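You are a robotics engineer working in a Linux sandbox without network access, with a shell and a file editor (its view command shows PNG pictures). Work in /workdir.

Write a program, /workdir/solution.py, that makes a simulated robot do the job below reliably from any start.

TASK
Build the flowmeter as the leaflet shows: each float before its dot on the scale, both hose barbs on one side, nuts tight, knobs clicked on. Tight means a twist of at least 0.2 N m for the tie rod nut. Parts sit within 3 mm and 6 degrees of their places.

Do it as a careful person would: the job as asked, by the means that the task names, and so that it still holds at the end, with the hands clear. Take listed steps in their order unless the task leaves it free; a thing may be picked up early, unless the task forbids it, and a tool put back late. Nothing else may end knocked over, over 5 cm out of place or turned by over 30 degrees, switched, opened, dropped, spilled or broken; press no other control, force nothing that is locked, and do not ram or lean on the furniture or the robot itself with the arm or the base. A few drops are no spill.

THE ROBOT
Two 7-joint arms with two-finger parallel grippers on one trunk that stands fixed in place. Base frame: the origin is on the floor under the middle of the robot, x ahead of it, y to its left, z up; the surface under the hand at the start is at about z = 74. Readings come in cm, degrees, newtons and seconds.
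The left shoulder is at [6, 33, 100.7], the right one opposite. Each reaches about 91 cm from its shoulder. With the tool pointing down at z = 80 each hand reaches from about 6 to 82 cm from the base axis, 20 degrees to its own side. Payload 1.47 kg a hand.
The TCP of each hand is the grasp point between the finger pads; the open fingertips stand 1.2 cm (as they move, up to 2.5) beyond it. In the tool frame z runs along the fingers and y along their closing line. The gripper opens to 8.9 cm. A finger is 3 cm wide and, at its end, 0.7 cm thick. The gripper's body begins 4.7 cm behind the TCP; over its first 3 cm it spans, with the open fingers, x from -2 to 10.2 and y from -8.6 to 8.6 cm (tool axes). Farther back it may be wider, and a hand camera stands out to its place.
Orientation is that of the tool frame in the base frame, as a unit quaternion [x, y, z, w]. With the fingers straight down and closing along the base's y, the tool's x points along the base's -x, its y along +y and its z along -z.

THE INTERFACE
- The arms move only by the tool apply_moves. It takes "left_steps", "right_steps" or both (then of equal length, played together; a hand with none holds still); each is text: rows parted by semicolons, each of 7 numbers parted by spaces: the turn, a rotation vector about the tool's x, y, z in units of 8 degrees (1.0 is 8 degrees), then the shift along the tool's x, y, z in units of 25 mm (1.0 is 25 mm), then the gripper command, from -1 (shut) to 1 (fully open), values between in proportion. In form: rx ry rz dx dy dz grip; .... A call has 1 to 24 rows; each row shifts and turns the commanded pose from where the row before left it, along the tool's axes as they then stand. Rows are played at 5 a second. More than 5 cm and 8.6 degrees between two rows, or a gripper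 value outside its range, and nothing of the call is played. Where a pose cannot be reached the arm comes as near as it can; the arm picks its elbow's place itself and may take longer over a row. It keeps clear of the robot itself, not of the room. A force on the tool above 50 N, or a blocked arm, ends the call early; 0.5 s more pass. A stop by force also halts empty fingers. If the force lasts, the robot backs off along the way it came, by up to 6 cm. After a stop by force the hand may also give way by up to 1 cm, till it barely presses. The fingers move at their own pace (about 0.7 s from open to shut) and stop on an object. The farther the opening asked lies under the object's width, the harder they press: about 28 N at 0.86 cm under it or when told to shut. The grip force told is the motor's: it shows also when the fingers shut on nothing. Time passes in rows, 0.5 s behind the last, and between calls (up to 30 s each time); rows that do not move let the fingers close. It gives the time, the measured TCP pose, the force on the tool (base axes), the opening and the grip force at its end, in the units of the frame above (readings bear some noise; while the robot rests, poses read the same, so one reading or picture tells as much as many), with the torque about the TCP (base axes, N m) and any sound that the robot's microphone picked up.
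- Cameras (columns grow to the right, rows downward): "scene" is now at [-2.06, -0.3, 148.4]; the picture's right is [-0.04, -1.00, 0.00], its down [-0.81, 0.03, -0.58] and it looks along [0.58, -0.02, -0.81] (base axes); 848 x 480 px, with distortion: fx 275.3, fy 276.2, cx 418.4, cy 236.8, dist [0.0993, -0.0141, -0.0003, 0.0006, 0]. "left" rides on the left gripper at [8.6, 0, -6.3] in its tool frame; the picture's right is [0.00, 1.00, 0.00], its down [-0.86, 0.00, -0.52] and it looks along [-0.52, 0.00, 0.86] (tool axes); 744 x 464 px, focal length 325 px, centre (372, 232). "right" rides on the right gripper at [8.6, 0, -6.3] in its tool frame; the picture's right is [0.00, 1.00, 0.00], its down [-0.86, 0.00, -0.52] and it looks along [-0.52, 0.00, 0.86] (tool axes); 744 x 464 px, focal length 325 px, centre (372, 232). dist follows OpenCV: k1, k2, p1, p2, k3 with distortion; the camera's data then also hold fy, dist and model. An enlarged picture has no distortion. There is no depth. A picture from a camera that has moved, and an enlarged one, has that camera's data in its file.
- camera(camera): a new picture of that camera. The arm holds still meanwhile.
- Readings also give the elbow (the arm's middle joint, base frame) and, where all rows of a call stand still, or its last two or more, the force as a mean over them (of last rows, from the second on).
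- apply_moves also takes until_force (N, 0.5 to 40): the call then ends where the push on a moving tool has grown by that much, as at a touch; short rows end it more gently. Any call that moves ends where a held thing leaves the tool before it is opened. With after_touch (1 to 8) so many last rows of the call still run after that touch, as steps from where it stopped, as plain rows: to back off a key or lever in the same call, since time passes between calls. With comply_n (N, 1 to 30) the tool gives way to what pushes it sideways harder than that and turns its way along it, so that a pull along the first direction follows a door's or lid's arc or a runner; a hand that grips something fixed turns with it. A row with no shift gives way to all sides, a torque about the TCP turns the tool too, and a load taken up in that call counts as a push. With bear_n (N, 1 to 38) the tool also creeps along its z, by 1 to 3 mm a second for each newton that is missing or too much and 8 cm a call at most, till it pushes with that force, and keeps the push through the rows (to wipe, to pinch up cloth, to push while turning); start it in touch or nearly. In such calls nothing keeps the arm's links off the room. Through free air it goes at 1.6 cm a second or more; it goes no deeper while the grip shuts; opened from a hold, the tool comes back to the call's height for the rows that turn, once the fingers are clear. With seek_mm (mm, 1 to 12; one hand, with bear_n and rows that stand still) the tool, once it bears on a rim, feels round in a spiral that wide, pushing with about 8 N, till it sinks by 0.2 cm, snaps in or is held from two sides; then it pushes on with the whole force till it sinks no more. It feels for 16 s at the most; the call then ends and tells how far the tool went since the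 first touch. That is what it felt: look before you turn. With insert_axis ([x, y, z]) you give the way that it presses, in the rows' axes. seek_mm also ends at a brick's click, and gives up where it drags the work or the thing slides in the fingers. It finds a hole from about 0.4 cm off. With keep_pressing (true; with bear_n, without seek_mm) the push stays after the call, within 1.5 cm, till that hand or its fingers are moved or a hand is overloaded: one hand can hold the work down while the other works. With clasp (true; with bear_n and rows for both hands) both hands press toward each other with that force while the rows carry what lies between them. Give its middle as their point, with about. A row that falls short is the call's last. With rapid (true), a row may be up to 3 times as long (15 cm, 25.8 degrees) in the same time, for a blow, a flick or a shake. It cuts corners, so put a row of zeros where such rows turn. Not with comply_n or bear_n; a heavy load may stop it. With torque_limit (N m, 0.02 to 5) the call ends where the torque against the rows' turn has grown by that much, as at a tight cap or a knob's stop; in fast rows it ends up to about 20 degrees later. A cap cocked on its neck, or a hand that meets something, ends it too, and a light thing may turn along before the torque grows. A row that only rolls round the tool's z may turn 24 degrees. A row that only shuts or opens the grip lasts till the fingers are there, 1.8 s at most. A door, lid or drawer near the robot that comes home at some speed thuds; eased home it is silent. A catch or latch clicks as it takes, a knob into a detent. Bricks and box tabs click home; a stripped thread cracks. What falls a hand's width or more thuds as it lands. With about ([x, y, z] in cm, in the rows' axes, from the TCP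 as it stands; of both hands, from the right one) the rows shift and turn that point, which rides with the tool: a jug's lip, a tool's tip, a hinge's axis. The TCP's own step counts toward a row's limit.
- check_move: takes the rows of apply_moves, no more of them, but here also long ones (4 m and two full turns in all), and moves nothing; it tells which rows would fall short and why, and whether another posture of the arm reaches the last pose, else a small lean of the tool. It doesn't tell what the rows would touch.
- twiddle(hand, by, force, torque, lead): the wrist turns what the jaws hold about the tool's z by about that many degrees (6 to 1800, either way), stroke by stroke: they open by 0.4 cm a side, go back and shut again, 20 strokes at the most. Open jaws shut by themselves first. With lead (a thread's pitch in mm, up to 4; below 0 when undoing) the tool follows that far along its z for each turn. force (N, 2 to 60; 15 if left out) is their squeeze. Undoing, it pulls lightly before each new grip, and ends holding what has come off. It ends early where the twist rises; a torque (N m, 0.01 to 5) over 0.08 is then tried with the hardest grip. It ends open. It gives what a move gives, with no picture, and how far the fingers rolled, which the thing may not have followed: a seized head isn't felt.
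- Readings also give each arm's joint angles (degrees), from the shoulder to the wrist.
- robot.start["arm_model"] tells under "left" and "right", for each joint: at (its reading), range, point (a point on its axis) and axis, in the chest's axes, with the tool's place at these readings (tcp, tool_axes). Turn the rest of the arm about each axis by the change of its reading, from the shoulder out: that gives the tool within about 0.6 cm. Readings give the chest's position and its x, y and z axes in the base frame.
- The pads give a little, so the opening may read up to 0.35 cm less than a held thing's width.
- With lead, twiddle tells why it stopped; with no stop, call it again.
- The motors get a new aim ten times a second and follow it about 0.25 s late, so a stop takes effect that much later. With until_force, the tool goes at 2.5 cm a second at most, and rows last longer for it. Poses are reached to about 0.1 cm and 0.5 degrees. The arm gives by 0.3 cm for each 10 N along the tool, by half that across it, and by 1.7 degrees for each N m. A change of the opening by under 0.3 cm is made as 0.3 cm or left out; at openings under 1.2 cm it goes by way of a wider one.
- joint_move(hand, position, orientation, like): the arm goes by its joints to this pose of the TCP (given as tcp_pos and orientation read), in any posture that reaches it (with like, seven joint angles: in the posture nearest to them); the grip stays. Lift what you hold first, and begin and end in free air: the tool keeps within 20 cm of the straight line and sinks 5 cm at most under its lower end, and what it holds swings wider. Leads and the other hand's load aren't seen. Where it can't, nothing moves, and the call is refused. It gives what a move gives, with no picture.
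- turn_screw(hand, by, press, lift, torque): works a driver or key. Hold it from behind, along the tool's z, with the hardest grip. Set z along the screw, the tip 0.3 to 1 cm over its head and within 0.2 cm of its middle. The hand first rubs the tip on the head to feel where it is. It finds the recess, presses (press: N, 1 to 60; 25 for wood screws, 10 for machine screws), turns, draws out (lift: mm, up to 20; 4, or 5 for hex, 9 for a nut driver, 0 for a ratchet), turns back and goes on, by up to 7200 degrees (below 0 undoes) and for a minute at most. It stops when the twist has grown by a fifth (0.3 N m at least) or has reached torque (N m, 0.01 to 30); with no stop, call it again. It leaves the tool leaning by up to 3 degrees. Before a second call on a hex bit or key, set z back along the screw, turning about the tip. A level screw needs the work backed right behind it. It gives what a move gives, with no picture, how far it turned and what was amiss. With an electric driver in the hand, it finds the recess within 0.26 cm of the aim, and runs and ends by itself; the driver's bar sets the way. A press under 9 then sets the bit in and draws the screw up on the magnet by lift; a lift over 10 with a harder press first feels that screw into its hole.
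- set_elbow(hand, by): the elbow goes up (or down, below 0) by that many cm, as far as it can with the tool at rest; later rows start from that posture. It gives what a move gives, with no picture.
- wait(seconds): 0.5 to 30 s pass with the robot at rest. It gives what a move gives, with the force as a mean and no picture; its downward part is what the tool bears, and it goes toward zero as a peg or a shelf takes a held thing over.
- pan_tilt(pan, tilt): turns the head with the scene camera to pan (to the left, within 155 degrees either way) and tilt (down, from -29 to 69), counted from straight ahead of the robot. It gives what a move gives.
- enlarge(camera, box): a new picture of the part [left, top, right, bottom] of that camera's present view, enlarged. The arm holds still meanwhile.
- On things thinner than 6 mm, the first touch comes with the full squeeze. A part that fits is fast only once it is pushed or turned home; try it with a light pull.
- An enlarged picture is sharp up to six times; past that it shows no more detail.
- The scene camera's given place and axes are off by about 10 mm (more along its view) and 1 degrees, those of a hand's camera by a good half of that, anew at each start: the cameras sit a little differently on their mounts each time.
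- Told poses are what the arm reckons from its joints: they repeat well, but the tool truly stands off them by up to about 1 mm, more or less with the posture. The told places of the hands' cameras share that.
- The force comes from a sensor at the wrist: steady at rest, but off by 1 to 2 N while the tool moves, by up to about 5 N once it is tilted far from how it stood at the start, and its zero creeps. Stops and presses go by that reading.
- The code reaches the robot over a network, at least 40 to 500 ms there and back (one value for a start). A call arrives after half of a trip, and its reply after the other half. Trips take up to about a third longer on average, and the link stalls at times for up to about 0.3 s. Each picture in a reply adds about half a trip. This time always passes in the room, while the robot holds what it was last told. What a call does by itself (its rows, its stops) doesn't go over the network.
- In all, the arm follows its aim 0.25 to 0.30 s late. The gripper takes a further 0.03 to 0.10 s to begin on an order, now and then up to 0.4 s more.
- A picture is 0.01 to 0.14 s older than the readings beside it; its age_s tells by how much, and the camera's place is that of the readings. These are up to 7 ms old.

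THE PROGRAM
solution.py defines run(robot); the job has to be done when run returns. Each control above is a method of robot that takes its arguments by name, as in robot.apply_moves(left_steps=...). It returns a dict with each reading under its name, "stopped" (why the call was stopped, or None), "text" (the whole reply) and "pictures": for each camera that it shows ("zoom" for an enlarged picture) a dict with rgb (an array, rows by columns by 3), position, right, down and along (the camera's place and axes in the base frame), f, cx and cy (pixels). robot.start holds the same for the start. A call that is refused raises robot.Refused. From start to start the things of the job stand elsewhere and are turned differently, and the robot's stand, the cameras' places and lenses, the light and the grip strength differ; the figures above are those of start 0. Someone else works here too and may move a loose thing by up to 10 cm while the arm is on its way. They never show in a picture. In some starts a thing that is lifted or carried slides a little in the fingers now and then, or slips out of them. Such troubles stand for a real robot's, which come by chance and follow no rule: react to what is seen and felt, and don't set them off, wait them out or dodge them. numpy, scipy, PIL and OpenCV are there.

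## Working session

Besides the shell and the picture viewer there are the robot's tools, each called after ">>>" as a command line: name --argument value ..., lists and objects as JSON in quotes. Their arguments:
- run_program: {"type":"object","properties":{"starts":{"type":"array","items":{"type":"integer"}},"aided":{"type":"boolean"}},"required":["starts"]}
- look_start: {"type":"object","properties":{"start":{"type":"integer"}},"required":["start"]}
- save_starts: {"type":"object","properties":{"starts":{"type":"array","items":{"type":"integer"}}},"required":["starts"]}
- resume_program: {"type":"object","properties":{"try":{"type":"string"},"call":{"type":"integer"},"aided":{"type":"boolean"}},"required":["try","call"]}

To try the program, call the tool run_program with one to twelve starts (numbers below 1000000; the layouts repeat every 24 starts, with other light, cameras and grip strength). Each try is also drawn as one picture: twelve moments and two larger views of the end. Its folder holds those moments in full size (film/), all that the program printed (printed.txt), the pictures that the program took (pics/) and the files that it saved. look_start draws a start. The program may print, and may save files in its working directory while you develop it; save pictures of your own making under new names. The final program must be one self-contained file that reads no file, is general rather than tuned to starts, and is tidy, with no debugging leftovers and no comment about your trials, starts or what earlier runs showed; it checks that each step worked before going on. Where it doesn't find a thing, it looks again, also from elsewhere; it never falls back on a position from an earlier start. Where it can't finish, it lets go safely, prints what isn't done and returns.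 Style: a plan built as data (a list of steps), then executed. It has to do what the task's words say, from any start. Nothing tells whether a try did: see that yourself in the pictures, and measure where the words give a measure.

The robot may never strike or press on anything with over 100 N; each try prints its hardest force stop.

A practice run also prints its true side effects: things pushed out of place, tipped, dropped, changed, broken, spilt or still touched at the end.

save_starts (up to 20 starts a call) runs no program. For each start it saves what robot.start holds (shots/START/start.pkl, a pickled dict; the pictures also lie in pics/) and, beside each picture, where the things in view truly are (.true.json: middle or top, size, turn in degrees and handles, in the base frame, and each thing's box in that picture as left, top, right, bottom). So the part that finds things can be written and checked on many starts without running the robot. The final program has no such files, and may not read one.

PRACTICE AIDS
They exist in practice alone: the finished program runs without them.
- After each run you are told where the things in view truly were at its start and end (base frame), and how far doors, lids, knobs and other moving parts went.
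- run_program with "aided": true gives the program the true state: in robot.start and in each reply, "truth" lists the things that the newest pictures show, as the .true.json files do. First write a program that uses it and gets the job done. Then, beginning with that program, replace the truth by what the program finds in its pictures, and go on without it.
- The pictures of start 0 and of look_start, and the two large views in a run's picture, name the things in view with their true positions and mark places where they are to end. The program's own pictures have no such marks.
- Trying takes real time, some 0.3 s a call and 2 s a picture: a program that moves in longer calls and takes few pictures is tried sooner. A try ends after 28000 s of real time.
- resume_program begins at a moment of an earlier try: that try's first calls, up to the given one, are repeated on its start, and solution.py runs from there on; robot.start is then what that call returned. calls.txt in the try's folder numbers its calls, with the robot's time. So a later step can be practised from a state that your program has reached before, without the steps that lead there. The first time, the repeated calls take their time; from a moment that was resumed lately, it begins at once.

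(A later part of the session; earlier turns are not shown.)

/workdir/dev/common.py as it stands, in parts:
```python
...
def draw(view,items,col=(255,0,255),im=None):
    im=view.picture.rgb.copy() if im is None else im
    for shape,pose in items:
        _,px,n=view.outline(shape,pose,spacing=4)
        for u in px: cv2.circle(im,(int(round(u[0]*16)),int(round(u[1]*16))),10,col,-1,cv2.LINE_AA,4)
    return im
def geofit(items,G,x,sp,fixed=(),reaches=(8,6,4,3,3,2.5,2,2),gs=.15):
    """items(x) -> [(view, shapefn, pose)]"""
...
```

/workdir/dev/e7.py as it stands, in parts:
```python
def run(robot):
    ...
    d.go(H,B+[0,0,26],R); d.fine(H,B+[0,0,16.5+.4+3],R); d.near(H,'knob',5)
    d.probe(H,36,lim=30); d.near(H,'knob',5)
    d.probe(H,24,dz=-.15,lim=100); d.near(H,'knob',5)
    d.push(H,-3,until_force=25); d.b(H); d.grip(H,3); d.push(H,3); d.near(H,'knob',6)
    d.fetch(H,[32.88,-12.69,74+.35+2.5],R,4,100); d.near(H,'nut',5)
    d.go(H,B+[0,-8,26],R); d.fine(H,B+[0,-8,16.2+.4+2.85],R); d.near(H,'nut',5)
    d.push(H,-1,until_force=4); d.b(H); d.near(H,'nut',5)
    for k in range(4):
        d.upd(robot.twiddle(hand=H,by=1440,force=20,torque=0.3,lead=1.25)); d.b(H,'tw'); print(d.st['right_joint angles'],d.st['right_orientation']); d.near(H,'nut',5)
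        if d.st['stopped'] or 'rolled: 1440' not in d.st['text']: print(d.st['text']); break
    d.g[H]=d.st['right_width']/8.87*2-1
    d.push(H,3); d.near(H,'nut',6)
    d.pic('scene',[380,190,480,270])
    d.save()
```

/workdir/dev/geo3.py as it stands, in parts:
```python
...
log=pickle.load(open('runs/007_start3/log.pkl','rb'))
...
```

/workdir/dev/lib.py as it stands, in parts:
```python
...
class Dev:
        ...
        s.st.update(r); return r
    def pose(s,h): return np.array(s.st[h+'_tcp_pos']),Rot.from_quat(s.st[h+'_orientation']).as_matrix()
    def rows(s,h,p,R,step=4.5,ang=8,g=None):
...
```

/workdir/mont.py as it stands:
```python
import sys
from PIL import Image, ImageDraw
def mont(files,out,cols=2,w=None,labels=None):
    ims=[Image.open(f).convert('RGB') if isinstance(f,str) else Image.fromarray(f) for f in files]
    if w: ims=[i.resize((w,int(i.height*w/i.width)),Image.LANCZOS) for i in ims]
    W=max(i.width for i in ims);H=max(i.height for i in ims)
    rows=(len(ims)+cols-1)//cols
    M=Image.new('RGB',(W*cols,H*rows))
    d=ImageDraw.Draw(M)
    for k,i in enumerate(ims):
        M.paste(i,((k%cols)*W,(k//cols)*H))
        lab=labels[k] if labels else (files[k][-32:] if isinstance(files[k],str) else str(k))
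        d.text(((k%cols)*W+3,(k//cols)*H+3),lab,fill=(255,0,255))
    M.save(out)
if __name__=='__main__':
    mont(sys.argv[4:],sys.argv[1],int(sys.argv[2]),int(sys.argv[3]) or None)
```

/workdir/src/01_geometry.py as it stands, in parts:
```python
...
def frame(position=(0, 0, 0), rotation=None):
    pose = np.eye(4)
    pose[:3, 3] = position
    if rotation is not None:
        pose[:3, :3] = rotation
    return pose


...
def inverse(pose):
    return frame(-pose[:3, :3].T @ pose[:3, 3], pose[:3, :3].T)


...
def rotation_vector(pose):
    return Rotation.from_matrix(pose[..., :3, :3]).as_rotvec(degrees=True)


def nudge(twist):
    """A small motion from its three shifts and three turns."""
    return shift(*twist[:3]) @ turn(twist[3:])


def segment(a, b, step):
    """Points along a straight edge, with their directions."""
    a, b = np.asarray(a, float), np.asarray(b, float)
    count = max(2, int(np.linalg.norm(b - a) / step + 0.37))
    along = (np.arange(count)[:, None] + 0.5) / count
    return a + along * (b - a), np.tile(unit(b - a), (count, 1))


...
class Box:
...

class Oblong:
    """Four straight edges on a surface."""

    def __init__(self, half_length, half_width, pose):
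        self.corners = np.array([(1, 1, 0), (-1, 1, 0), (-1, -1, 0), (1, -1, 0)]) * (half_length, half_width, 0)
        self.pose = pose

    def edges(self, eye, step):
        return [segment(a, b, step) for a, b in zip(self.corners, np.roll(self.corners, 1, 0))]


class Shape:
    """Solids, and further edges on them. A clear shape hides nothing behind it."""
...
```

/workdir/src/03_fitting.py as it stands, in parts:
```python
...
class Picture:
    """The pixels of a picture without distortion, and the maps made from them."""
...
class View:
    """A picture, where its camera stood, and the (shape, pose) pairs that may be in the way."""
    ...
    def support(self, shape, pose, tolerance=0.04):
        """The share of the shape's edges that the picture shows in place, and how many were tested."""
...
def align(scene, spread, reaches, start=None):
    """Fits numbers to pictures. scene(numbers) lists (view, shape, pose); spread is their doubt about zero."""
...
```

View /workdir/tmp/m1.png

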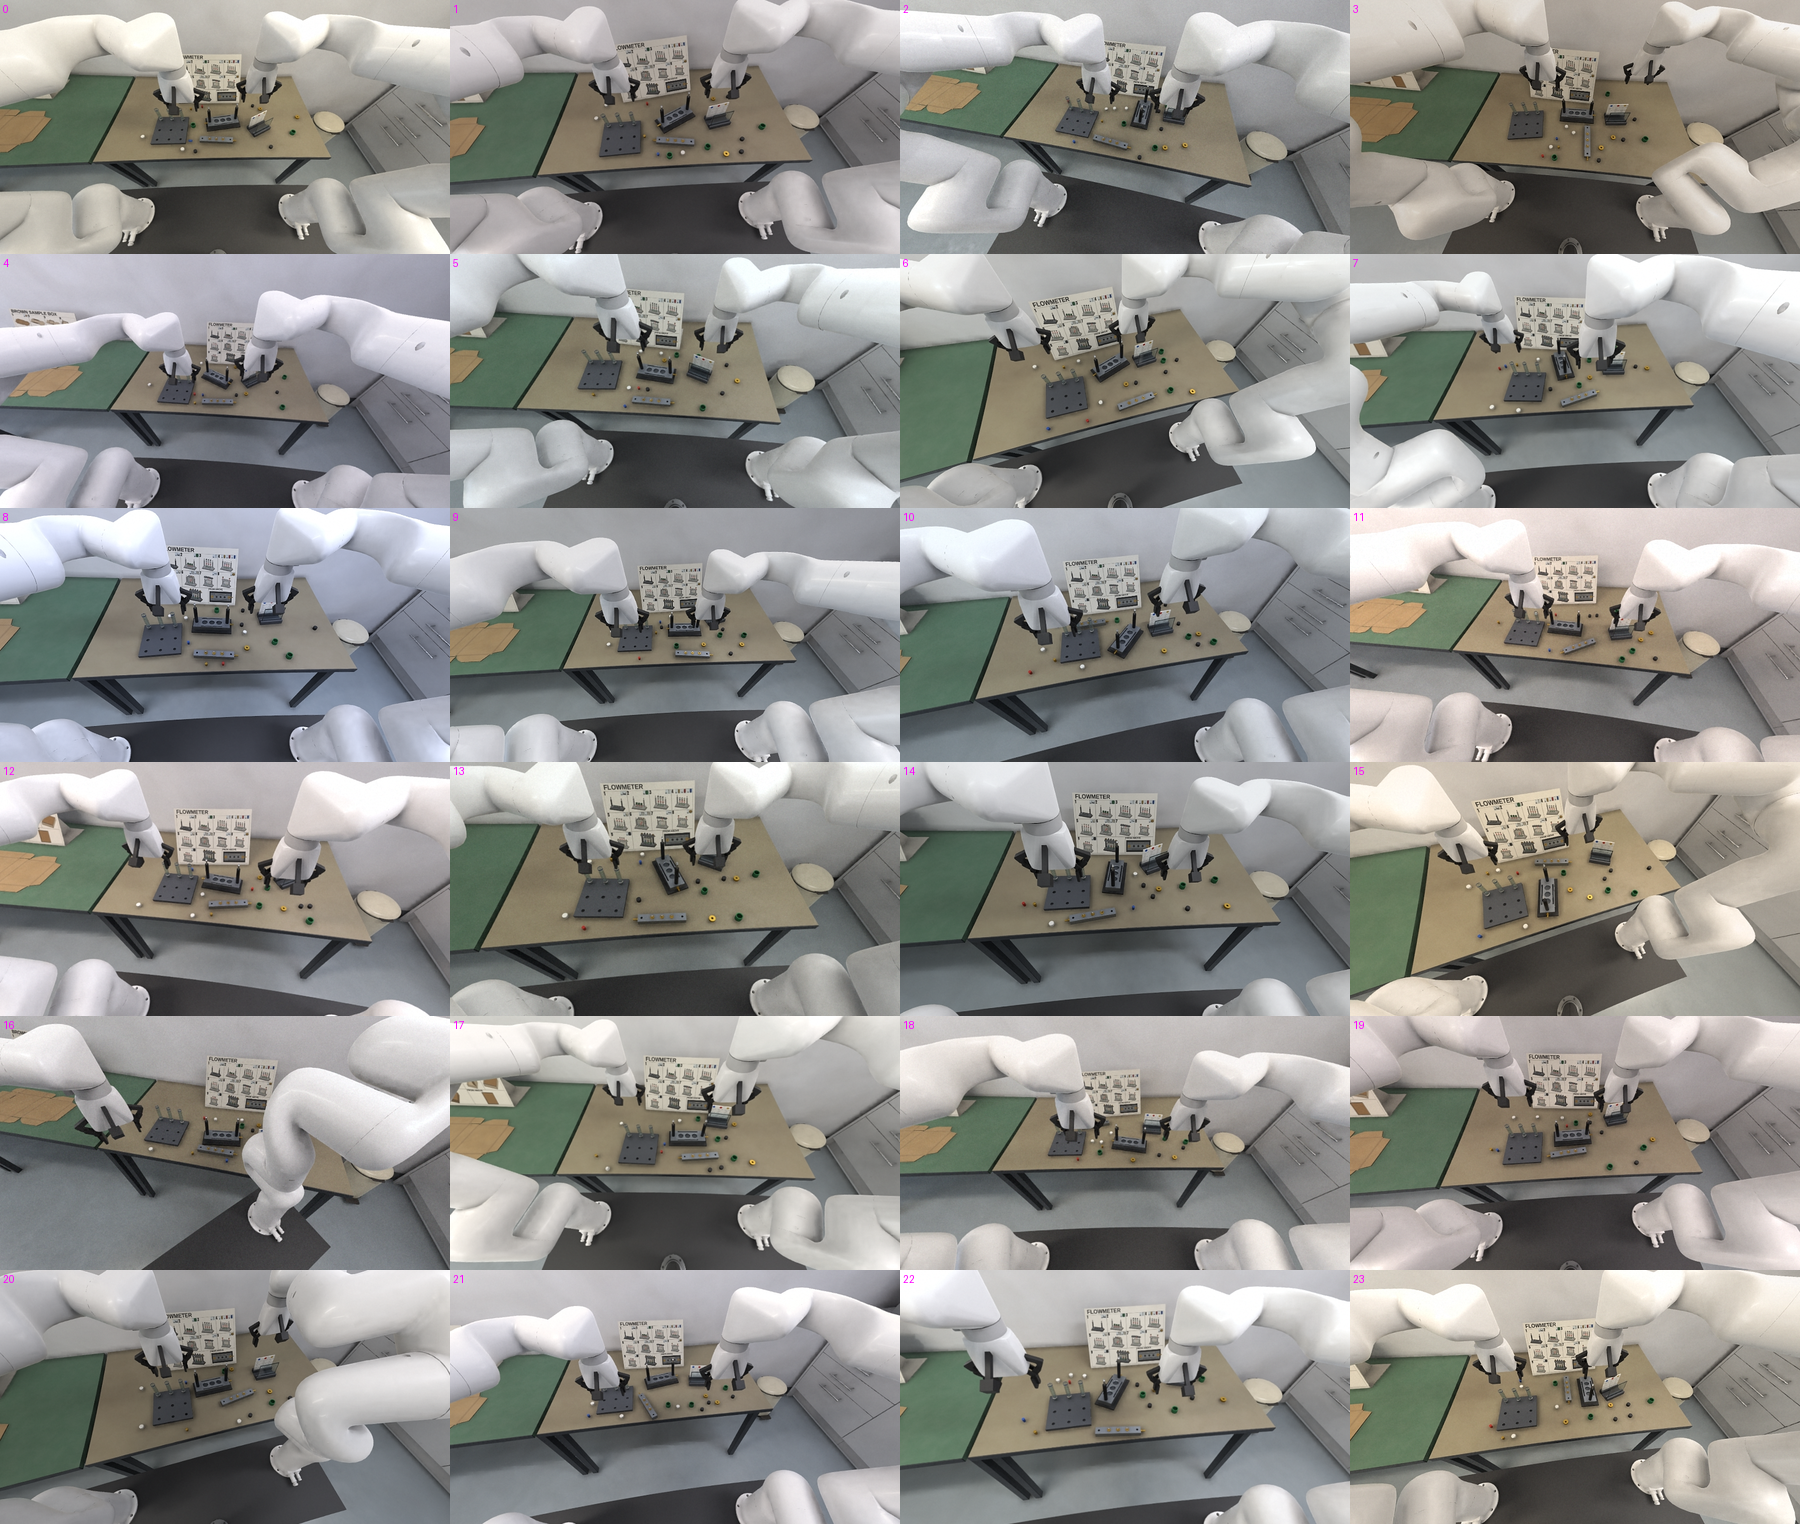

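```bash
cd /workdir && cat dev/geo3.py | head -60; python - <<'E'
import pickle
from mont import mont
for r in ('005_start0','006_start0','007_start3','009_start3','010_start3','011_start3'):
    L=pickle.load(open(f'runs/{r}/log.pkl','rb'))
    print(r,[(i,l['cam'][0],l['name'],l['box'] is not None and round(l['pic']['f']),l['state'][(l['cam'] if l['cam']!='scene' else 'left')+'_width']) for i,l in enumerate(L)])
E
ls runs/*/log.pkl; python mont.py tmp/m1.png 2 744 shots/3/pics/000_left.png shots/3/pics/000_right.png shots/16/pics/000_left.png shots/8/pics/000_right.png
```

```text
exec(open('/workdir/dev/common.py').read())
log=pickle.load(open('runs/007_start3/log.pkl','rb'))
c=pickle.load(open('tmp/cal3.pkl','rb'))[:6]
V=lambda i:View(P:=Picture(log[i]['pic']),P.told@nudge(c))
out=[]
def do(ids,sf,G,pos,fixed,crop=None):
    vs=[V(i) for i in ids]
    ps=[fit([v],sf(G),shift(*pos),[.6,.6,0,0,0,0]).pose for v in vs]
    print([p[:2,3] for p in ps])
    it=lambda x:[(v,sf,p@nudge(np.r_[x[3*k:3*k+3],0,0,0])) for k,(v,p) in enumerate(zip(vs,ps))]
    G,x=geofit(it,G,np.zeros(3*len(ids)),[.3,.3,.03]*len(ids),fixed,reaches=(14,10,8,6,4,3,3,2) if crop is None else (3,3,2,2))
    for v,s,p in it(x):
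        im=draw(v,[(s(G),p)]); u=v.project(carry(p,s(G).middle)).astype(int)
        h=crop or 220
        out.append(cv2.resize(cv2.getRectSubPix(im,(2*h,2*h),(float(u[0]),float(u[1]))),(380,380)))
do([21,22],lambda g:Shape([Lathe([(0,0),(g['r0'],0),(g['r1'],g['h0']),(g['r1'],g['h1']),(g['r2'],g['h1']),(g['r2'],g['h2']),(g['r3'],g['h3']),(0,g['h3'])])]),dict(r0=.5,r1=.65,h0=.15,h1=.7,r2=1,h2=1.6,r3=.8,h3=1.8),(40.8,3,74),[])
do([23,24],lambda g:Shape([Lathe([(0,0),(g['r0'],0),(g['r1'],g['h0']),(g['r1'],g['h1']),(g['r2'],g['h2']),(0,g['h2'])])]),dict(r0=.37,r1=.6,h0=.45,h1=2.1,r2=.5,h2=2.2),(36,12.1,74),[])
do([25,26],lambda g:Shape([Lathe([(g['r0'],0),(g['r1']-g['c'],0),(g['r1'],g['c']),(g['r1'],g['h']),(g['r2'],g['h']),(g['r3'],g['h2']),(g['r3'],g['h3']),(g['r0'],g['h3'])])]),dict(r0=.4,r1=1.4,c=.1,h=2.3,r2=1.17,r3=1.02,h2=2.15,h3=.3),(25,11.7,74),[])
v=V(17);pn=v.at_height([325,341],74.8);pk=v.at_height([182,322],75);print(pn,pk)
do([16,17,18,19,20],lambda g:Shape([Lathe([(g['r0'],0),(g['r1'],0),(g['r1'],g['h']),(g['r0'],g['h'])])]),dict(r0=.42,r1=1.3,h=1.2),(*pn[:2],74),[],50)
do([17,18,19],lambda g:Shape([Lathe([(0,0),(g['r1'],0),(g['r1'],g['h']),(g['r2'],g['h2']),(0,g['h2'])])]),dict(r1=1.1,h=1.8,r2=.95,h2=2.),(*pk[:2],74),[],50)
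tube=lambda g:Shape([Lathe([(g['ri'],0),(g['r'],0),(g['r'],10.5),(g['ri'],10.5)])],[Ring(g['rb'],shift(z=g[k])) for k in('b0','b1','w0','w1','l1','l2','l3','l4')],clear=True)
do([27,28],tube,dict(ri=.68,r=.95,rb=.97,b0=9.85,b1=10.35,w0=2.,w1=2.5,l1=5.,l2=6.1,l3=7.2,l4=8.3),(50.9,32.4,75.5),[],180)
mont(out[:9]+out[11:14]+out[14:],'tmp/a.png',4)
v=V(27)
for h in (75.5,): print([v.at_height(u,h) for u in []])
005_start0 [(0, 'l', 'stop', 1936, 8.87), (1, 'l', 'float', 1936, 8.87), (2, 'l', 'cup', 1936, 8.87), (3, 'l', 'tubes', 856, 8.87), (4, 'l', 'tubetop', 1936, 8.87), (5, 'l', 'tubebot', 1936, 8.87), (6, 'l', 'block', 730, 8.87), (7, 'l', 'stem', 1936, 8.87), (8, 'l', 'base top', 953, 8.87), (9, 'l', 'base side', 766, 8.87), (10, 'l', 'rod', 1936, 8.87), (11, 'r', 'plates', 751, 8.87), (12, 'r', 'knob', 1590, 8.87), (13, 'r', 'nut', 1313, 8.87), (14, 'r', None, False, 8.87)]
006_start0 [(0, 's', 'front8.87', 1290, 8.87), (1, 'l', 'own8.87', False, 8.87), (2, 's', 'front4', 1290, 4.03), (3, 'l', 'own4', False, 4.03), (4, 's', 'front2', 1290, 2.03), (5, 'l', 'own2', False, 2.03), (6, 's', 'front0', 1290, 0.0), (7, 'l', 'own0', False, 0.0), (8, 's', 'side0', 1282, 0.0), (9, 's', 'side3', 1282, 3.01), (10, 's', 'back3', 1282, 3.01)]
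007_start3 [(0, 'l', 'base', 696, 8.88), (1, 'l', 'basez', 1842, 8.88), (2, 'l', 'base', 696, 8.88), (3, 'l', 'basez', 1807, 8.88), (4, 'l', 'base', 696, 8.88), (5, 'l', 'basez', 1819, 8.88), (6, 'l', 'base', 721, 8.88), (7, 'l', 'basez', 1888, 8.88), (8, 'l', 'base', 725, 8.88), (9, 'l', 'basez', 1888, 8.88), (10, 'l', 'base', 725, 8.88), (11, 'l', 'basez', 1888, 8.88), (12, 'l', 'base', 725, 8.88), (13, 'l', 'basez', 1888, 8.88), (14, 'l', 'base', 696, 8.88), (15, 'l', 'basez', 1834, 8.88), (16, 'l', 'block', 627, 8.88), (17, 'l', 'block', 629, 8.88), (18, 'l', 'block', 763, 8.88), (19, 'l', 'block', 751, 8.88), (20, 'l', 'block', 629, 8.88), (21, 'l', 'stop', 1936, 8.88), (22, 'l', 'stop', 1936, 8.88), (23, 'l', 'blue', 1936, 8.88), (24, 'l', 'blue', 1936, 8.88), (25, 'l', 'cup', 1936, 8.88), (26, 'l', 'cup', 1936, 8.88), (27, 'l', 'tubes', 640, 8.88), (28, 'l', 'tubes', 722, 8.88), (29, 'l', 'tubes', 727, 8.88)]
009_start3 [(0, 'l', 'cup', 799, 1.89), (1, 'l', 'cupin', 799, 3.47), (2, 'l', 'tube', 560, 1.96), (3, 'l', 'tube', 466, 1.96), (4, 'l', 'tubein', 799, 3.47), (5, 'l', 'float', 1118, 1.2), (6, 'l', 'floatin', 799, 2.16), (7, 'l', 'stop', 1118, 2.0), (8, 'l', 'stopin', 799, 2.97)]
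010_start3 [(0, 'r', 'stand', 719, 8.88), (1, 'r', 'stand', 719, 8.88), (2, 'r', 'stand', 786, 8.88), (3, 'r', 'stand', 751, 8.88), (4, 'r', 'plate', 400, 0.39), (5, 'r', 'plate', 400, 0.39), (6, 'r', 'plate', 400, 0.99), (7, 'r', 'guard', 400, 0.39), (8, 'r', 'guard', 400, 0.99), (9, 'r', 'block', 400, 0.0), (10, 'r', 'block', 400, 0.0), (11, 'r', 'block', 400, 4.0), (12, 'r', 'nut', 1118, 2.53), (13, 'r', 'nut', 1118, 2.53), (14, 'r', 'nut', 1118, 2.53), (15, 'r', 'nut', 1118, 3.84), (16, 'r', 'nut', 1118, 3.84), (17, 'r', 'nut', 1118, 3.8), (18, 'r', 'nut', 931, 3.8), (19, 'r', 'knob', 1118, 1.96), (20, 'r', 'knob', 1118, 1.96), (21, 'r', 'knob', 1118, 1.96), (22, 'r', 'knob', 931, 2.99), (23, 's', None, 1658, 2.97)]
011_start3 [(0, 'r', 'plate', 400, 0.92), (1, 'r', 'guard', 400, 0.0), (2, 'r', 'guard', 400, 0.0), (3, 'r', 'guard', 400, 0.99), (4, 'r', None, False, 4.99), (5, 'r', 'block0', 400, 4.99), (6, 'r', 'block0', 400, 4.99), (7, 'r', 'block', 400, 3.2), (8, 'r', 'block', 400, 3.2), (9, 'r', 'block', 400, 4.0), (10, 'r', 'knob', 1118, 2.0), (11, 'r', 'knob', 1118, 2.0), (12, 'r', 'knob', 1118, 1.96), (13, 'r', 'knob', 1118, 1.96), (14, 'r', 'knob', 931, 2.97), (15, 'r', 'nut', 1118, 2.53), (16, 'r', 'nut', 1118, 2.53), (17, 'r', 'nut', 1118, 2.53), (18, 'r', 'nut', 1118, 3.84), (19, 'r', 'nut', 931, 3.84), (20, 's', None, 1658, 2.97)]
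runs/005_start0/log.pkl
runs/006_start0/log.pkl
runs/007_start3/log.pkl
runs/009_start3/log.pkl
runs/010_start3/log.pkl
runs/011_start3/log.pkl
```

View /workdir/tmp/m1.png

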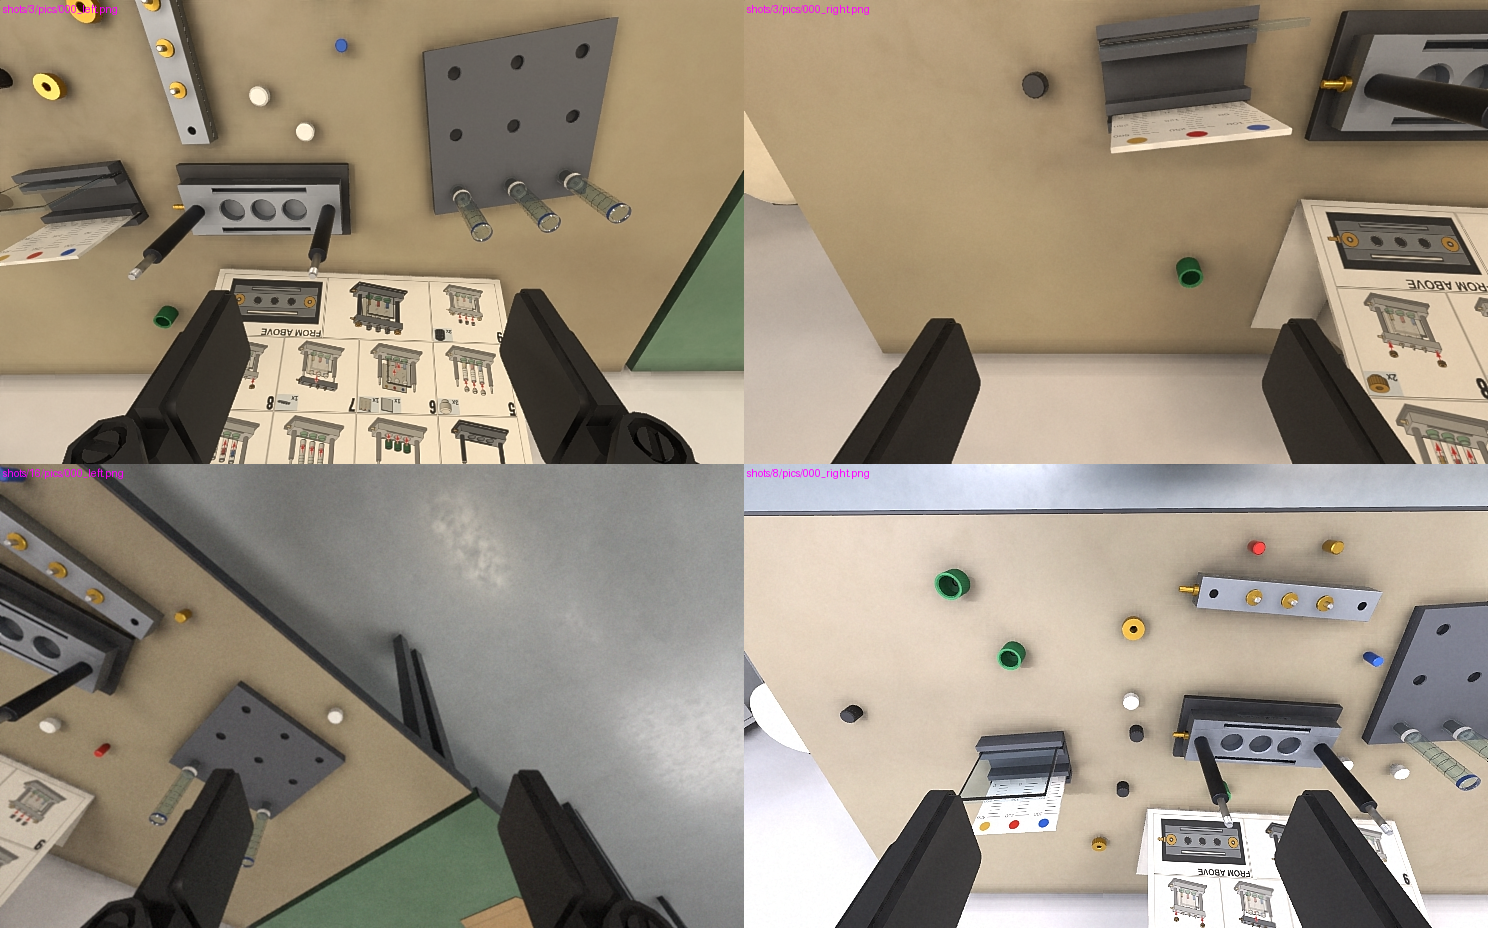

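```bash
cd /workdir && python - <<'E'
import pickle,numpy as np,cv2
from mont import mont
g=lambda a:(np.clip(a/110.,0,1)**.7*255).astype(np.uint8)
L=pickle.load(open('runs/010_start3/log.pkl','rb'))
M=pickle.load(open('runs/006_start0/log.pkl','rb'))
S=pickle.load(open('shots/3/start.pkl','rb'))
a=S['pictures']['left']['rgb'][250:464,40:383]
mont([g(L[17]['pic']['rgb']),g(L[11]['pic']['rgb']),g(cv2.resize(a,(744,464),interpolation=cv2.INTER_CUBIC)),g(M[8]['pic']['rgb'][:464,50:794])],'tmp/m1.png',2)
E
```

```text
(no output)
```

View /workdir/tmp/m1.png

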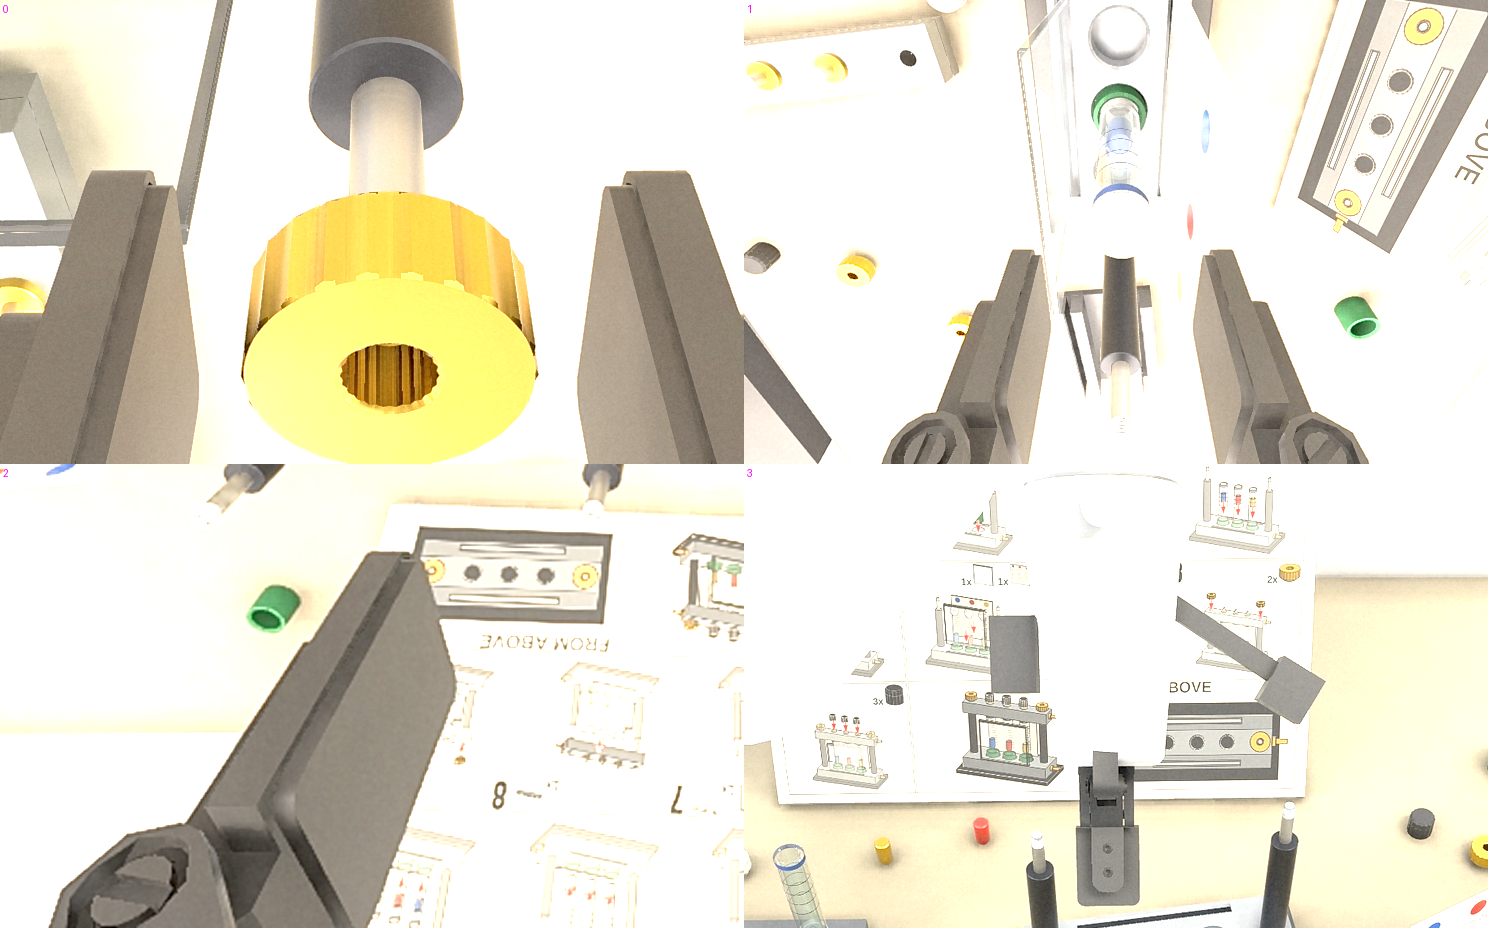

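```bash
cd /workdir && python - <<'E'
import re
s=open('src/01_geometry.py').read()
s=s.replace('''class Oblong:
    """Four straight edges on a surface."""

    def __init__(self, half_length, half_width, pose):
        self.corners = np.array([(1, 1, 0), (-1, 1, 0), (-1, -1, 0), (1, -1, 0)]) * (half_length, half_width, 0)
        self.pose = pose

    def edges(self, eye, step):
        return [segment(a, b, step) for a, b in zip(self.corners, np.roll(self.corners, 1, 0))]
''','''class Line:
    """Straight edges on a surface, from point to point."""

    def __init__(self, *points):
        self.points, self.pose = points, np.eye(4)

    def edges(self, eye, step):
        return [segment(a, b, step) for a, b in zip(self.points, self.points[1:])]


def oblong(left, right, front, back, height):
    return Line(*[(x, y, height) for x, y in ((left, front), (right, front), (right, back), (left, back), (left, front))])
''')
open('src/01_geometry.py','w').write(s)
E
cat > dev/fing.py <<'E'
exec(open('/workdir/dev/common.py').read())
def tool(st,h): return frame(st[h+'_tcp_pos'],Rotation.from_quat(st[h+'_orientation']).as_matrix())
def fing(w):
    def f(g):
        tip=2.52+np.sqrt(g['L']**2-(w/2-g['c'])**2)-g['L']; S=[];M=[]
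        for s in(1,-1):
            y=w/2+g['y0']; k=g['k']
            S+=[Box((-1.4,1.4),(s*(y+.05),s*(y+.6)),(tip-4,tip-.15),edged=False),Box((-.85,.85),(s*(y+.6),s*(y+1.35)),(tip-5,tip-1),edged=False)]
            M+=[Line((g['a'],s*(y+g['t']),tip-.5),(g['a'],s*(y+g['t']+k),tip-3.6)),
                Line((1,s*y,tip-g['d']),(-1,s*y,tip-g['d'])),Line((-g['b'],s*y,tip-.7),(-g['b'],s*(y+k),tip-3.4)),
                Line((g['b'],s*y,tip-.7),(g['b'],s*(y+k),tip-3.4)),
                Line((g['a']-.12,s*(y+.25),tip-g['e']),(g['a']-.12,s*(y+.6),tip-g['e']))]
        return Shape(S,M,clear=True) if w>5 else Shape(S,M)
    return f
G=dict(L=5.5,c=1.,y0=0.,k=0.,a=1.6,t=.65,d=.08,b=1.5,e=.12)
ld=lambda r:pickle.load(open(f'runs/{r}/log.pkl','rb'))
data=[]
def add(key,pic,st,h): data.append((key,Picture(pic),tool(st,h),st[h+'_width']))
for n in (0,3,1,2,4,5,6,7):
    S=pickle.load(open(f'shots/{n}/start.pkl','rb'))
    for h in('left','right'): add((n,h),S['pictures'][h],S,h)
for r,n,h,ids in (('006_start0',0,'left',[1,3,5]),('009_start3',3,'left',[1,4,6,8]),('010_start3',3,'right',[11,15,17,18,22]),('011_start3',3,'right',[4,5,14,19])):
    L=ld(r)
    for i in ids: add((n,h),L[i]['pic'],L[i]['state'],h)
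keys=sorted({d[0] for d in data}); x=[]
for k in keys:
    _,P,T,w=[d for d in data if d[0]==k][0]
    f=fit([View(P,P.told)],fing(w)(G),T,[1.2,1.2,1.2,1.5,1.5,1.5],pivot=P.told)
    E=inverse(P.told)@T@inverse(f.pose)@P.told
    x+=list(E[:3,3])+list(rotation_vector(E)); print(k,round(f.support,2),np.array(x[-6:]))
it=lambda x:[(View(P,P.told@nudge(x[6*keys.index(k):][:6])),fing(w),T) for k,P,T,w in data]
G,x=geofit(it,G,x,[.7,.7,.7,1,1,1]*len(keys),reaches=(8,6,4,3,3,2,2))
for k,r in zip(keys,x.reshape(-1,6)): print(k,r)
print(pickle.load(open('tmp/cal3.pkl','rb'))[:6])
pickle.dump((dict(zip(keys,x.reshape(-1,6))),G),open('tmp/fcal.pkl','wb'))
I=it(x); mont([draw(v,[(s(G),p)]) for v,s,p in [I[2],I[19],I[25],I[29]]],'tmp/a.png',2)
E
time python dev/fing.py
```

```text
bash:  2220 Killed                     python dev/fing.py

real	0m3.584s
user	0m0.618s
sys	0m2.936s
```

View /workdir/tmp/a.png

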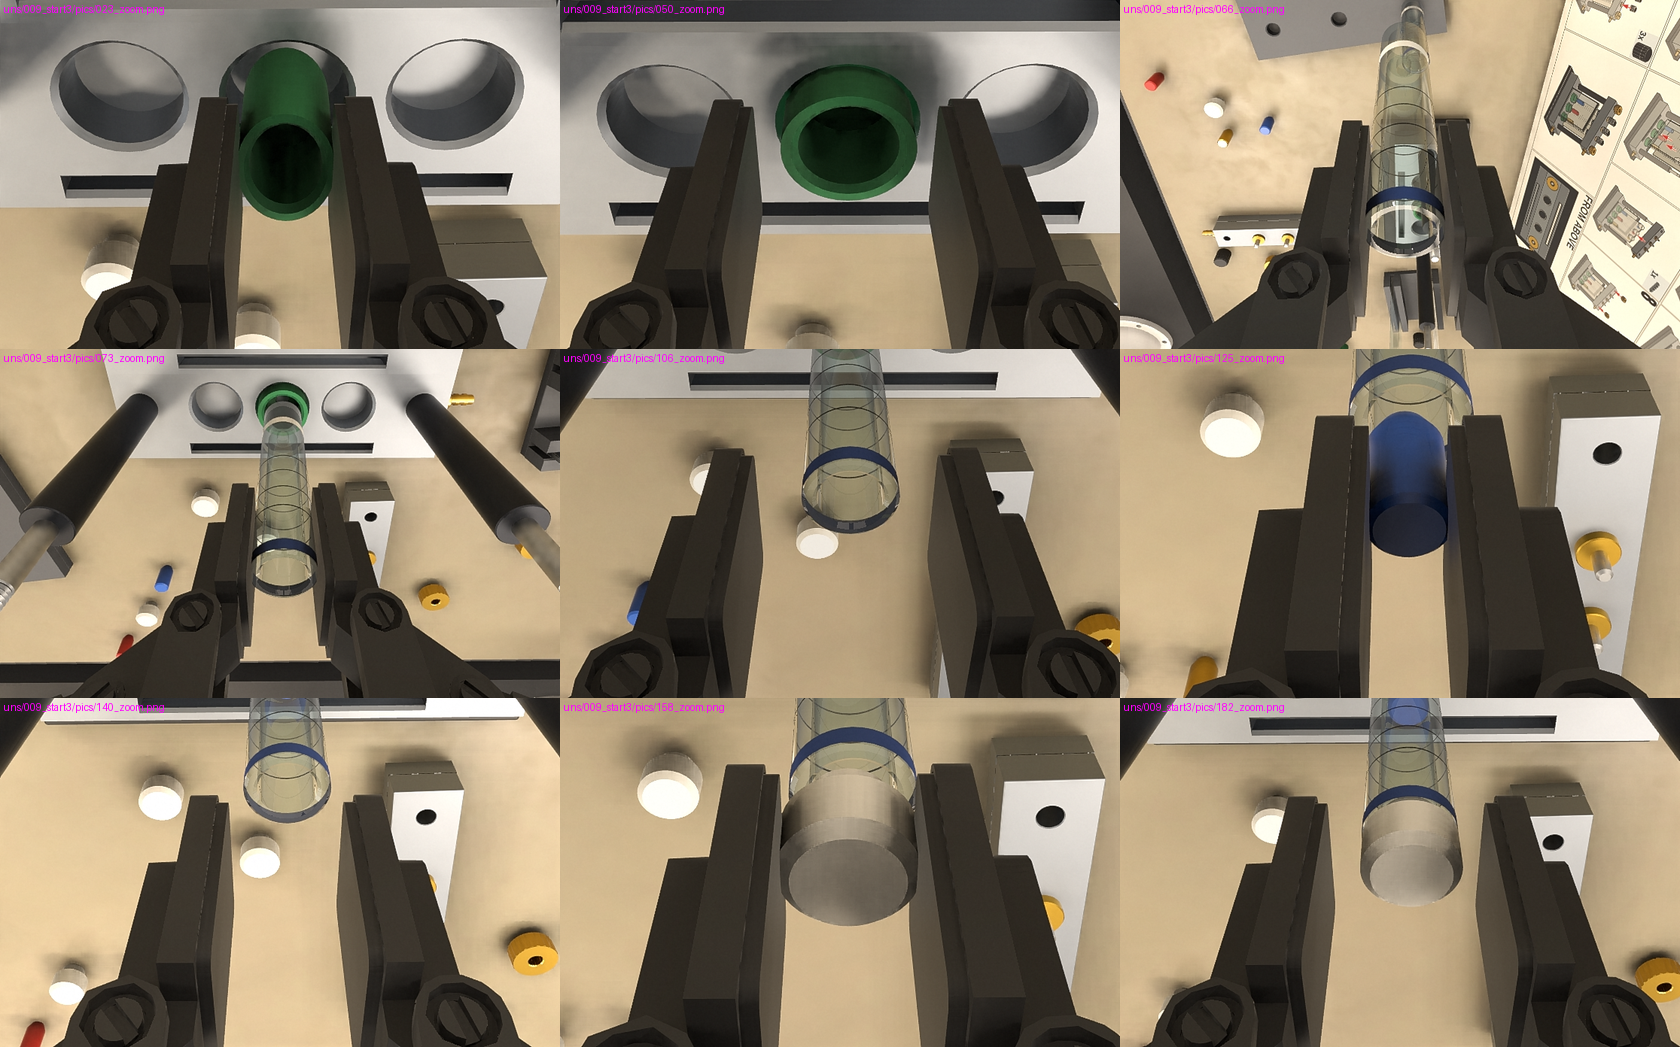

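```bash
cd /workdir && sed -i 's/\[1.2,1.2,1.2,1.5,1.5,1.5\],pivot/[1.2,1.2,1.3,0,0,0],pivot/' dev/fing.py && time python dev/fing.py
```

```text
(0, 'left') 0.88 [ 0.191  0.137  0.163  0.    -0.    -0.   ]
(0, 'right') 0.88 [ 0.012 -0.37  -0.192  0.     0.    -0.   ]
(1, 'left') 0.83 [ 0.114 -0.122  0.661 -0.    -0.     0.   ]
(1, 'right') 0.85 [-0.04  -0.949  0.406  0.     0.    -0.   ]
(2, 'left') 0.89 [-0.605  0.092 -0.009 -0.    -0.     0.   ]
(2, 'right') 0.82 [-0.063 -0.494  1.047  0.    -0.     0.   ]
(3, 'left') 0.83 [-0.091  0.52  -0.102  0.    -0.    -0.   ]
(3, 'right') 0.83 [-0.078 -0.076  1.329  0.     0.     0.   ]
(4, 'left') 0.82 [ 0.004 -0.224  0.048 -0.    -0.    -0.   ]
(4, 'right') 0.89 [ 0.253 -0.258  0.029  0.    -0.     0.   ]
(5, 'left') 0.77 [ 0.179 -0.419  0.985  0.    -0.     0.   ]
(5, 'right') 0.84 [ 0.148  0.206 -0.92  -0.     0.    -0.   ]
(6, 'left') 0.86 [-0.201  0.177 -0.344 -0.    -0.     0.   ]
(6, 'right') 0.77 [ 0.178  0.229 -0.157 -0.    -0.    -0.   ]
(7, 'left') 0.82 [ 0.087  0.213  0.145 -0.    -0.     0.   ]
(7, 'right') 0.76 [ 0.078 -0.102  0.37  -0.    -0.    -0.   ]
{'L': 4.979, 'c': 1.14, 'y0': 0.015, 'k': 0.002, 'a': 1.581, 't': 0.696, 'd': 0.263, 'b': 1.46, 'e': 0.243} med 0.4985348996706307
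(0, 'left') [ 0.083  0.175 -0.041  0.123  0.649 -0.025]
(0, 'right') [ 0.048 -0.258 -0.417  0.009 -0.118  0.279]
(1, 'left') [ 0.092 -0.053  0.419 -0.     0.157  0.075]
(1, 'right') [-0.061 -0.905  0.208  0.09  -0.201 -0.432]
(2, 'left') [-0.517  0.173 -0.269  0.088 -0.325  0.252]
(2, 'right') [-0.105 -0.411  0.796  0.084  0.263  0.085]
(3, 'left') [-0.214  0.581 -0.313  0.172  0.279  0.174]
(3, 'right') [-0.14   0.016  1.085  0.082  0.224 -0.229]
(4, 'left') [ 0.091 -0.144 -0.177 -0.107 -0.385  0.006]
(4, 'right') [ 0.262 -0.142 -0.234  0.175  0.05   0.206]
(5, 'left') [ 0.227 -0.363  0.792  0.124 -0.504 -0.362]
(5, 'right') [ 0.082  0.237 -1.147 -0.258  0.228 -0.214]
(6, 'left') [-0.208  0.252 -0.58  -0.011  0.057  0.123]
(6, 'right') [ 0.041  0.227 -0.308 -0.142  0.23  -0.792]
(7, 'left') [ 0.035  0.272 -0.051  0.114  0.459  0.305]
(7, 'right') [ 0.172  0.041  0.046  0.262 -0.152  0.497]
[-0.16   0.436 -0.002  0.441  0.352  0.146]
real	0m16.616s
user	0m16.743s
sys	0m0.630s
```

View /workdir/tmp/a.png

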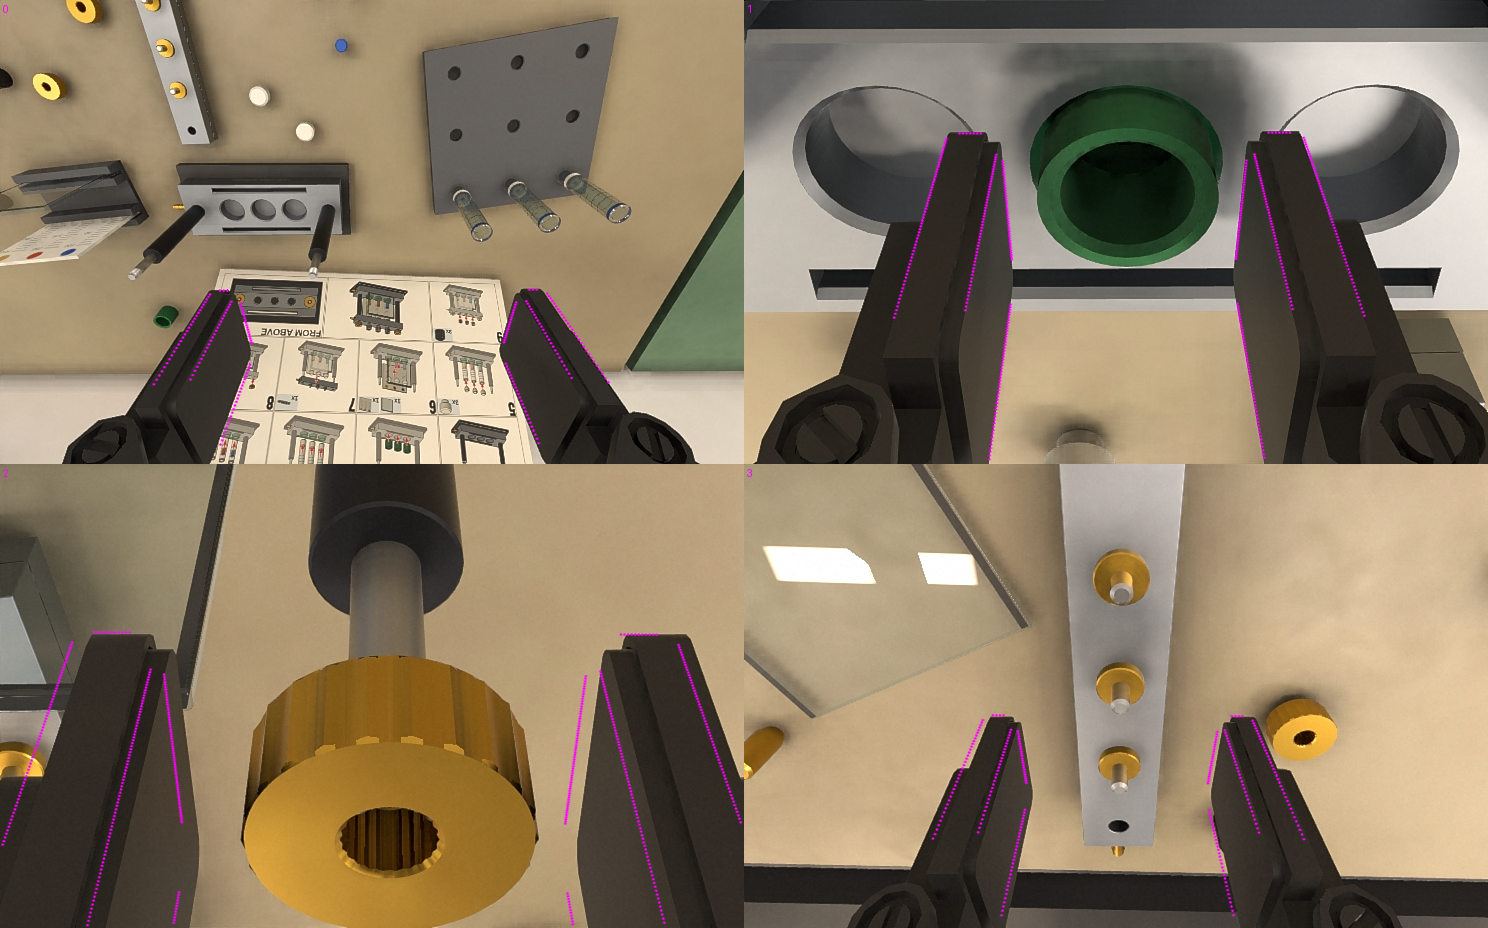

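```bash
cd /workdir && cat > dev/fing2.py <<'E'
exec(open('/workdir/dev/fing.py').read().split("keys=sorted")[0])
G=pickle.load(open('tmp/fcal.pkl','rb'))[1]
out=[]
for k,P,T,w in data:
    if k not in((3,'right'),(3,'left'),(0,'left')): continue
    f=fit([View(P,P.told)],fing(w)(G),T,[1.2,1.2,1.5,0,0,0],pivot=P.told)
    E=inverse(P.told)@T@inverse(f.pose)@P.told
    x=align(lambda x:[(View(P,P.told@nudge(x)),fing(w)(G),T)],[.7,.7,1,1,1,1],(4,3,2,2),np.r_[E[:3,3],0,0,0])
    v=View(P,P.told@nudge(x)); print(k,w,round(P.f),round(f.support,2),E[:3,3],x,v.support(fing(w)(G),T,.01), (inverse(T)@P.told)[:3,3])
    out.append(draw(v,[(fing(w)(G),T)]))
mont([out[1],out[2],out[-3],out[-4]],'tmp/a.png',2)
E
python dev/fing2.py
```

```text
(0, 'left') 8.87 325 0.93 [ 0.181  0.227 -0.071] [ 0.048  0.177 -0.057 -0.266  0.574 -0.27 ] (0.9737284413932601, 160) [ 8.56   0.037 -6.27 ]
(3, 'left') 8.88 325 0.88 [-0.094  0.598 -0.353] [-0.125  0.591 -0.312  0.132  0.315  0.272] (0.9605876574442103, 152) [ 8.65 -0.03 -6.26]
(3, 'right') 8.88 325 0.94 [-0.074 -0.007  1.083] [-0.026 -0.038  1.091 -0.175 -0.248  0.008] (0.9069718567478514, 168) [ 8.637 -0.083 -6.317]
(0, 'left') 8.87 325 0.92 [ 0.228  0.166 -0.006] [ 0.1    0.116  0.005 -0.269  0.553 -0.228] (0.9336722198322196, 160) [ 8.542 -0.01  -6.353]
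(0, 'left') 4.03 325 0.94 [ 0.204  0.167 -0.062] [ 0.093  0.151 -0.087 -0.116  0.544 -0.23 ] (0.9435414069807267, 142) [ 8.535  0.    -6.346]
(0, 'left') 2.03 325 0.95 [ 0.2    0.193 -0.141] [ 0.084  0.175 -0.162 -0.102  0.58  -0.269] (0.9454138242963809, 138) [ 8.542  0.    -6.353]
(3, 'left') 3.47 799 0.99 [-0.164  0.568 -0.395] [-0.214  0.595 -0.373  0.225  0.326  0.213] (0.9908143640453868, 341) [ 8.578  0.038 -6.227]
(3, 'left') 3.47 799 0.99 [-0.195  0.539 -0.443] [-0.241  0.518 -0.44  -0.111  0.297  0.23 ] (0.9671791605778172, 337) [ 8.59   0.067 -6.26 ]
(3, 'left') 2.16 799 0.99 [-0.19   0.531 -0.458] [-0.236  0.494 -0.447 -0.178  0.264  0.098] (0.9831524347826189, 336) [ 8.568  0.061 -6.277]
(3, 'left') 2.97 799 0.99 [-0.153  0.548 -0.425] [-0.188  0.519 -0.418 -0.132  0.241  0.254] (0.9677654621216979, 336) [ 8.613  0.015 -6.283]
(3, 'right') 4.0 400 0.98 [-0.151 -0.081  0.944] [-0.116 -0.085  0.944 -0.021 -0.194  0.032] (0.9832098290501149, 198) [ 8.54  0.02 -6.28]
(3, 'right') 3.84 1118 0.98 [-0.197 -0.002  0.991] [-0.115 -0.113  0.993 -0.624 -0.438  0.137] (0.9616551876572971, 373) [ 8.613  0.024 -6.293]
(3, 'right') 3.8 1118 0.98 [-0.215 -0.01   1.077] [-0.155 -0.069  1.087 -0.341 -0.342  0.057] (0.987147761712039, 368) [ 8.619  0.071 -6.326]
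(3, 'right') 3.8 931 0.99 [-0.206  0.004  1.037] [-0.147 -0.032  1.043 -0.211 -0.327  0.099] (0.9872618864218401, 382) [ 8.609  0.061 -6.286]
(3, 'right') 2.99 931 0.99 [-0.176 -0.016  1.02 ] [-0.102 -0.016  1.005 -0.001 -0.458  0.004] (0.9885246034028476, 384) [ 8.61   0.012 -6.32 ]
(3, 'right') 4.99 325 0.97 [-0.239 -0.011  1.007] [-0.203 -0.02   1.01  -0.052 -0.2    0.045] (0.9645287620919548, 162) [ 8.598  0.108 -6.287]
(3, 'right') 4.99 400 0.97 [-0.201 -0.037  1.05 ] [-0.144 -0.055  1.056 -0.102 -0.335  0.004] (0.9647416905739813, 200) [ 8.609  0.049 -6.326]
(3, 'right') 2.97 931 0.99 [-0.237 -0.016  0.967] [-0.178  0.019  0.94   0.191 -0.331  0.072] (0.975874190966483, 382) [ 8.615  0.087 -6.315]
(3, 'right') 3.84 931 0.99 [-0.098  0.04   1.044] [-0.053  0.044  1.032  0.016 -0.244  0.076] (0.9799477410152129, 380) [ 8.683 -0.036 -6.298]
```

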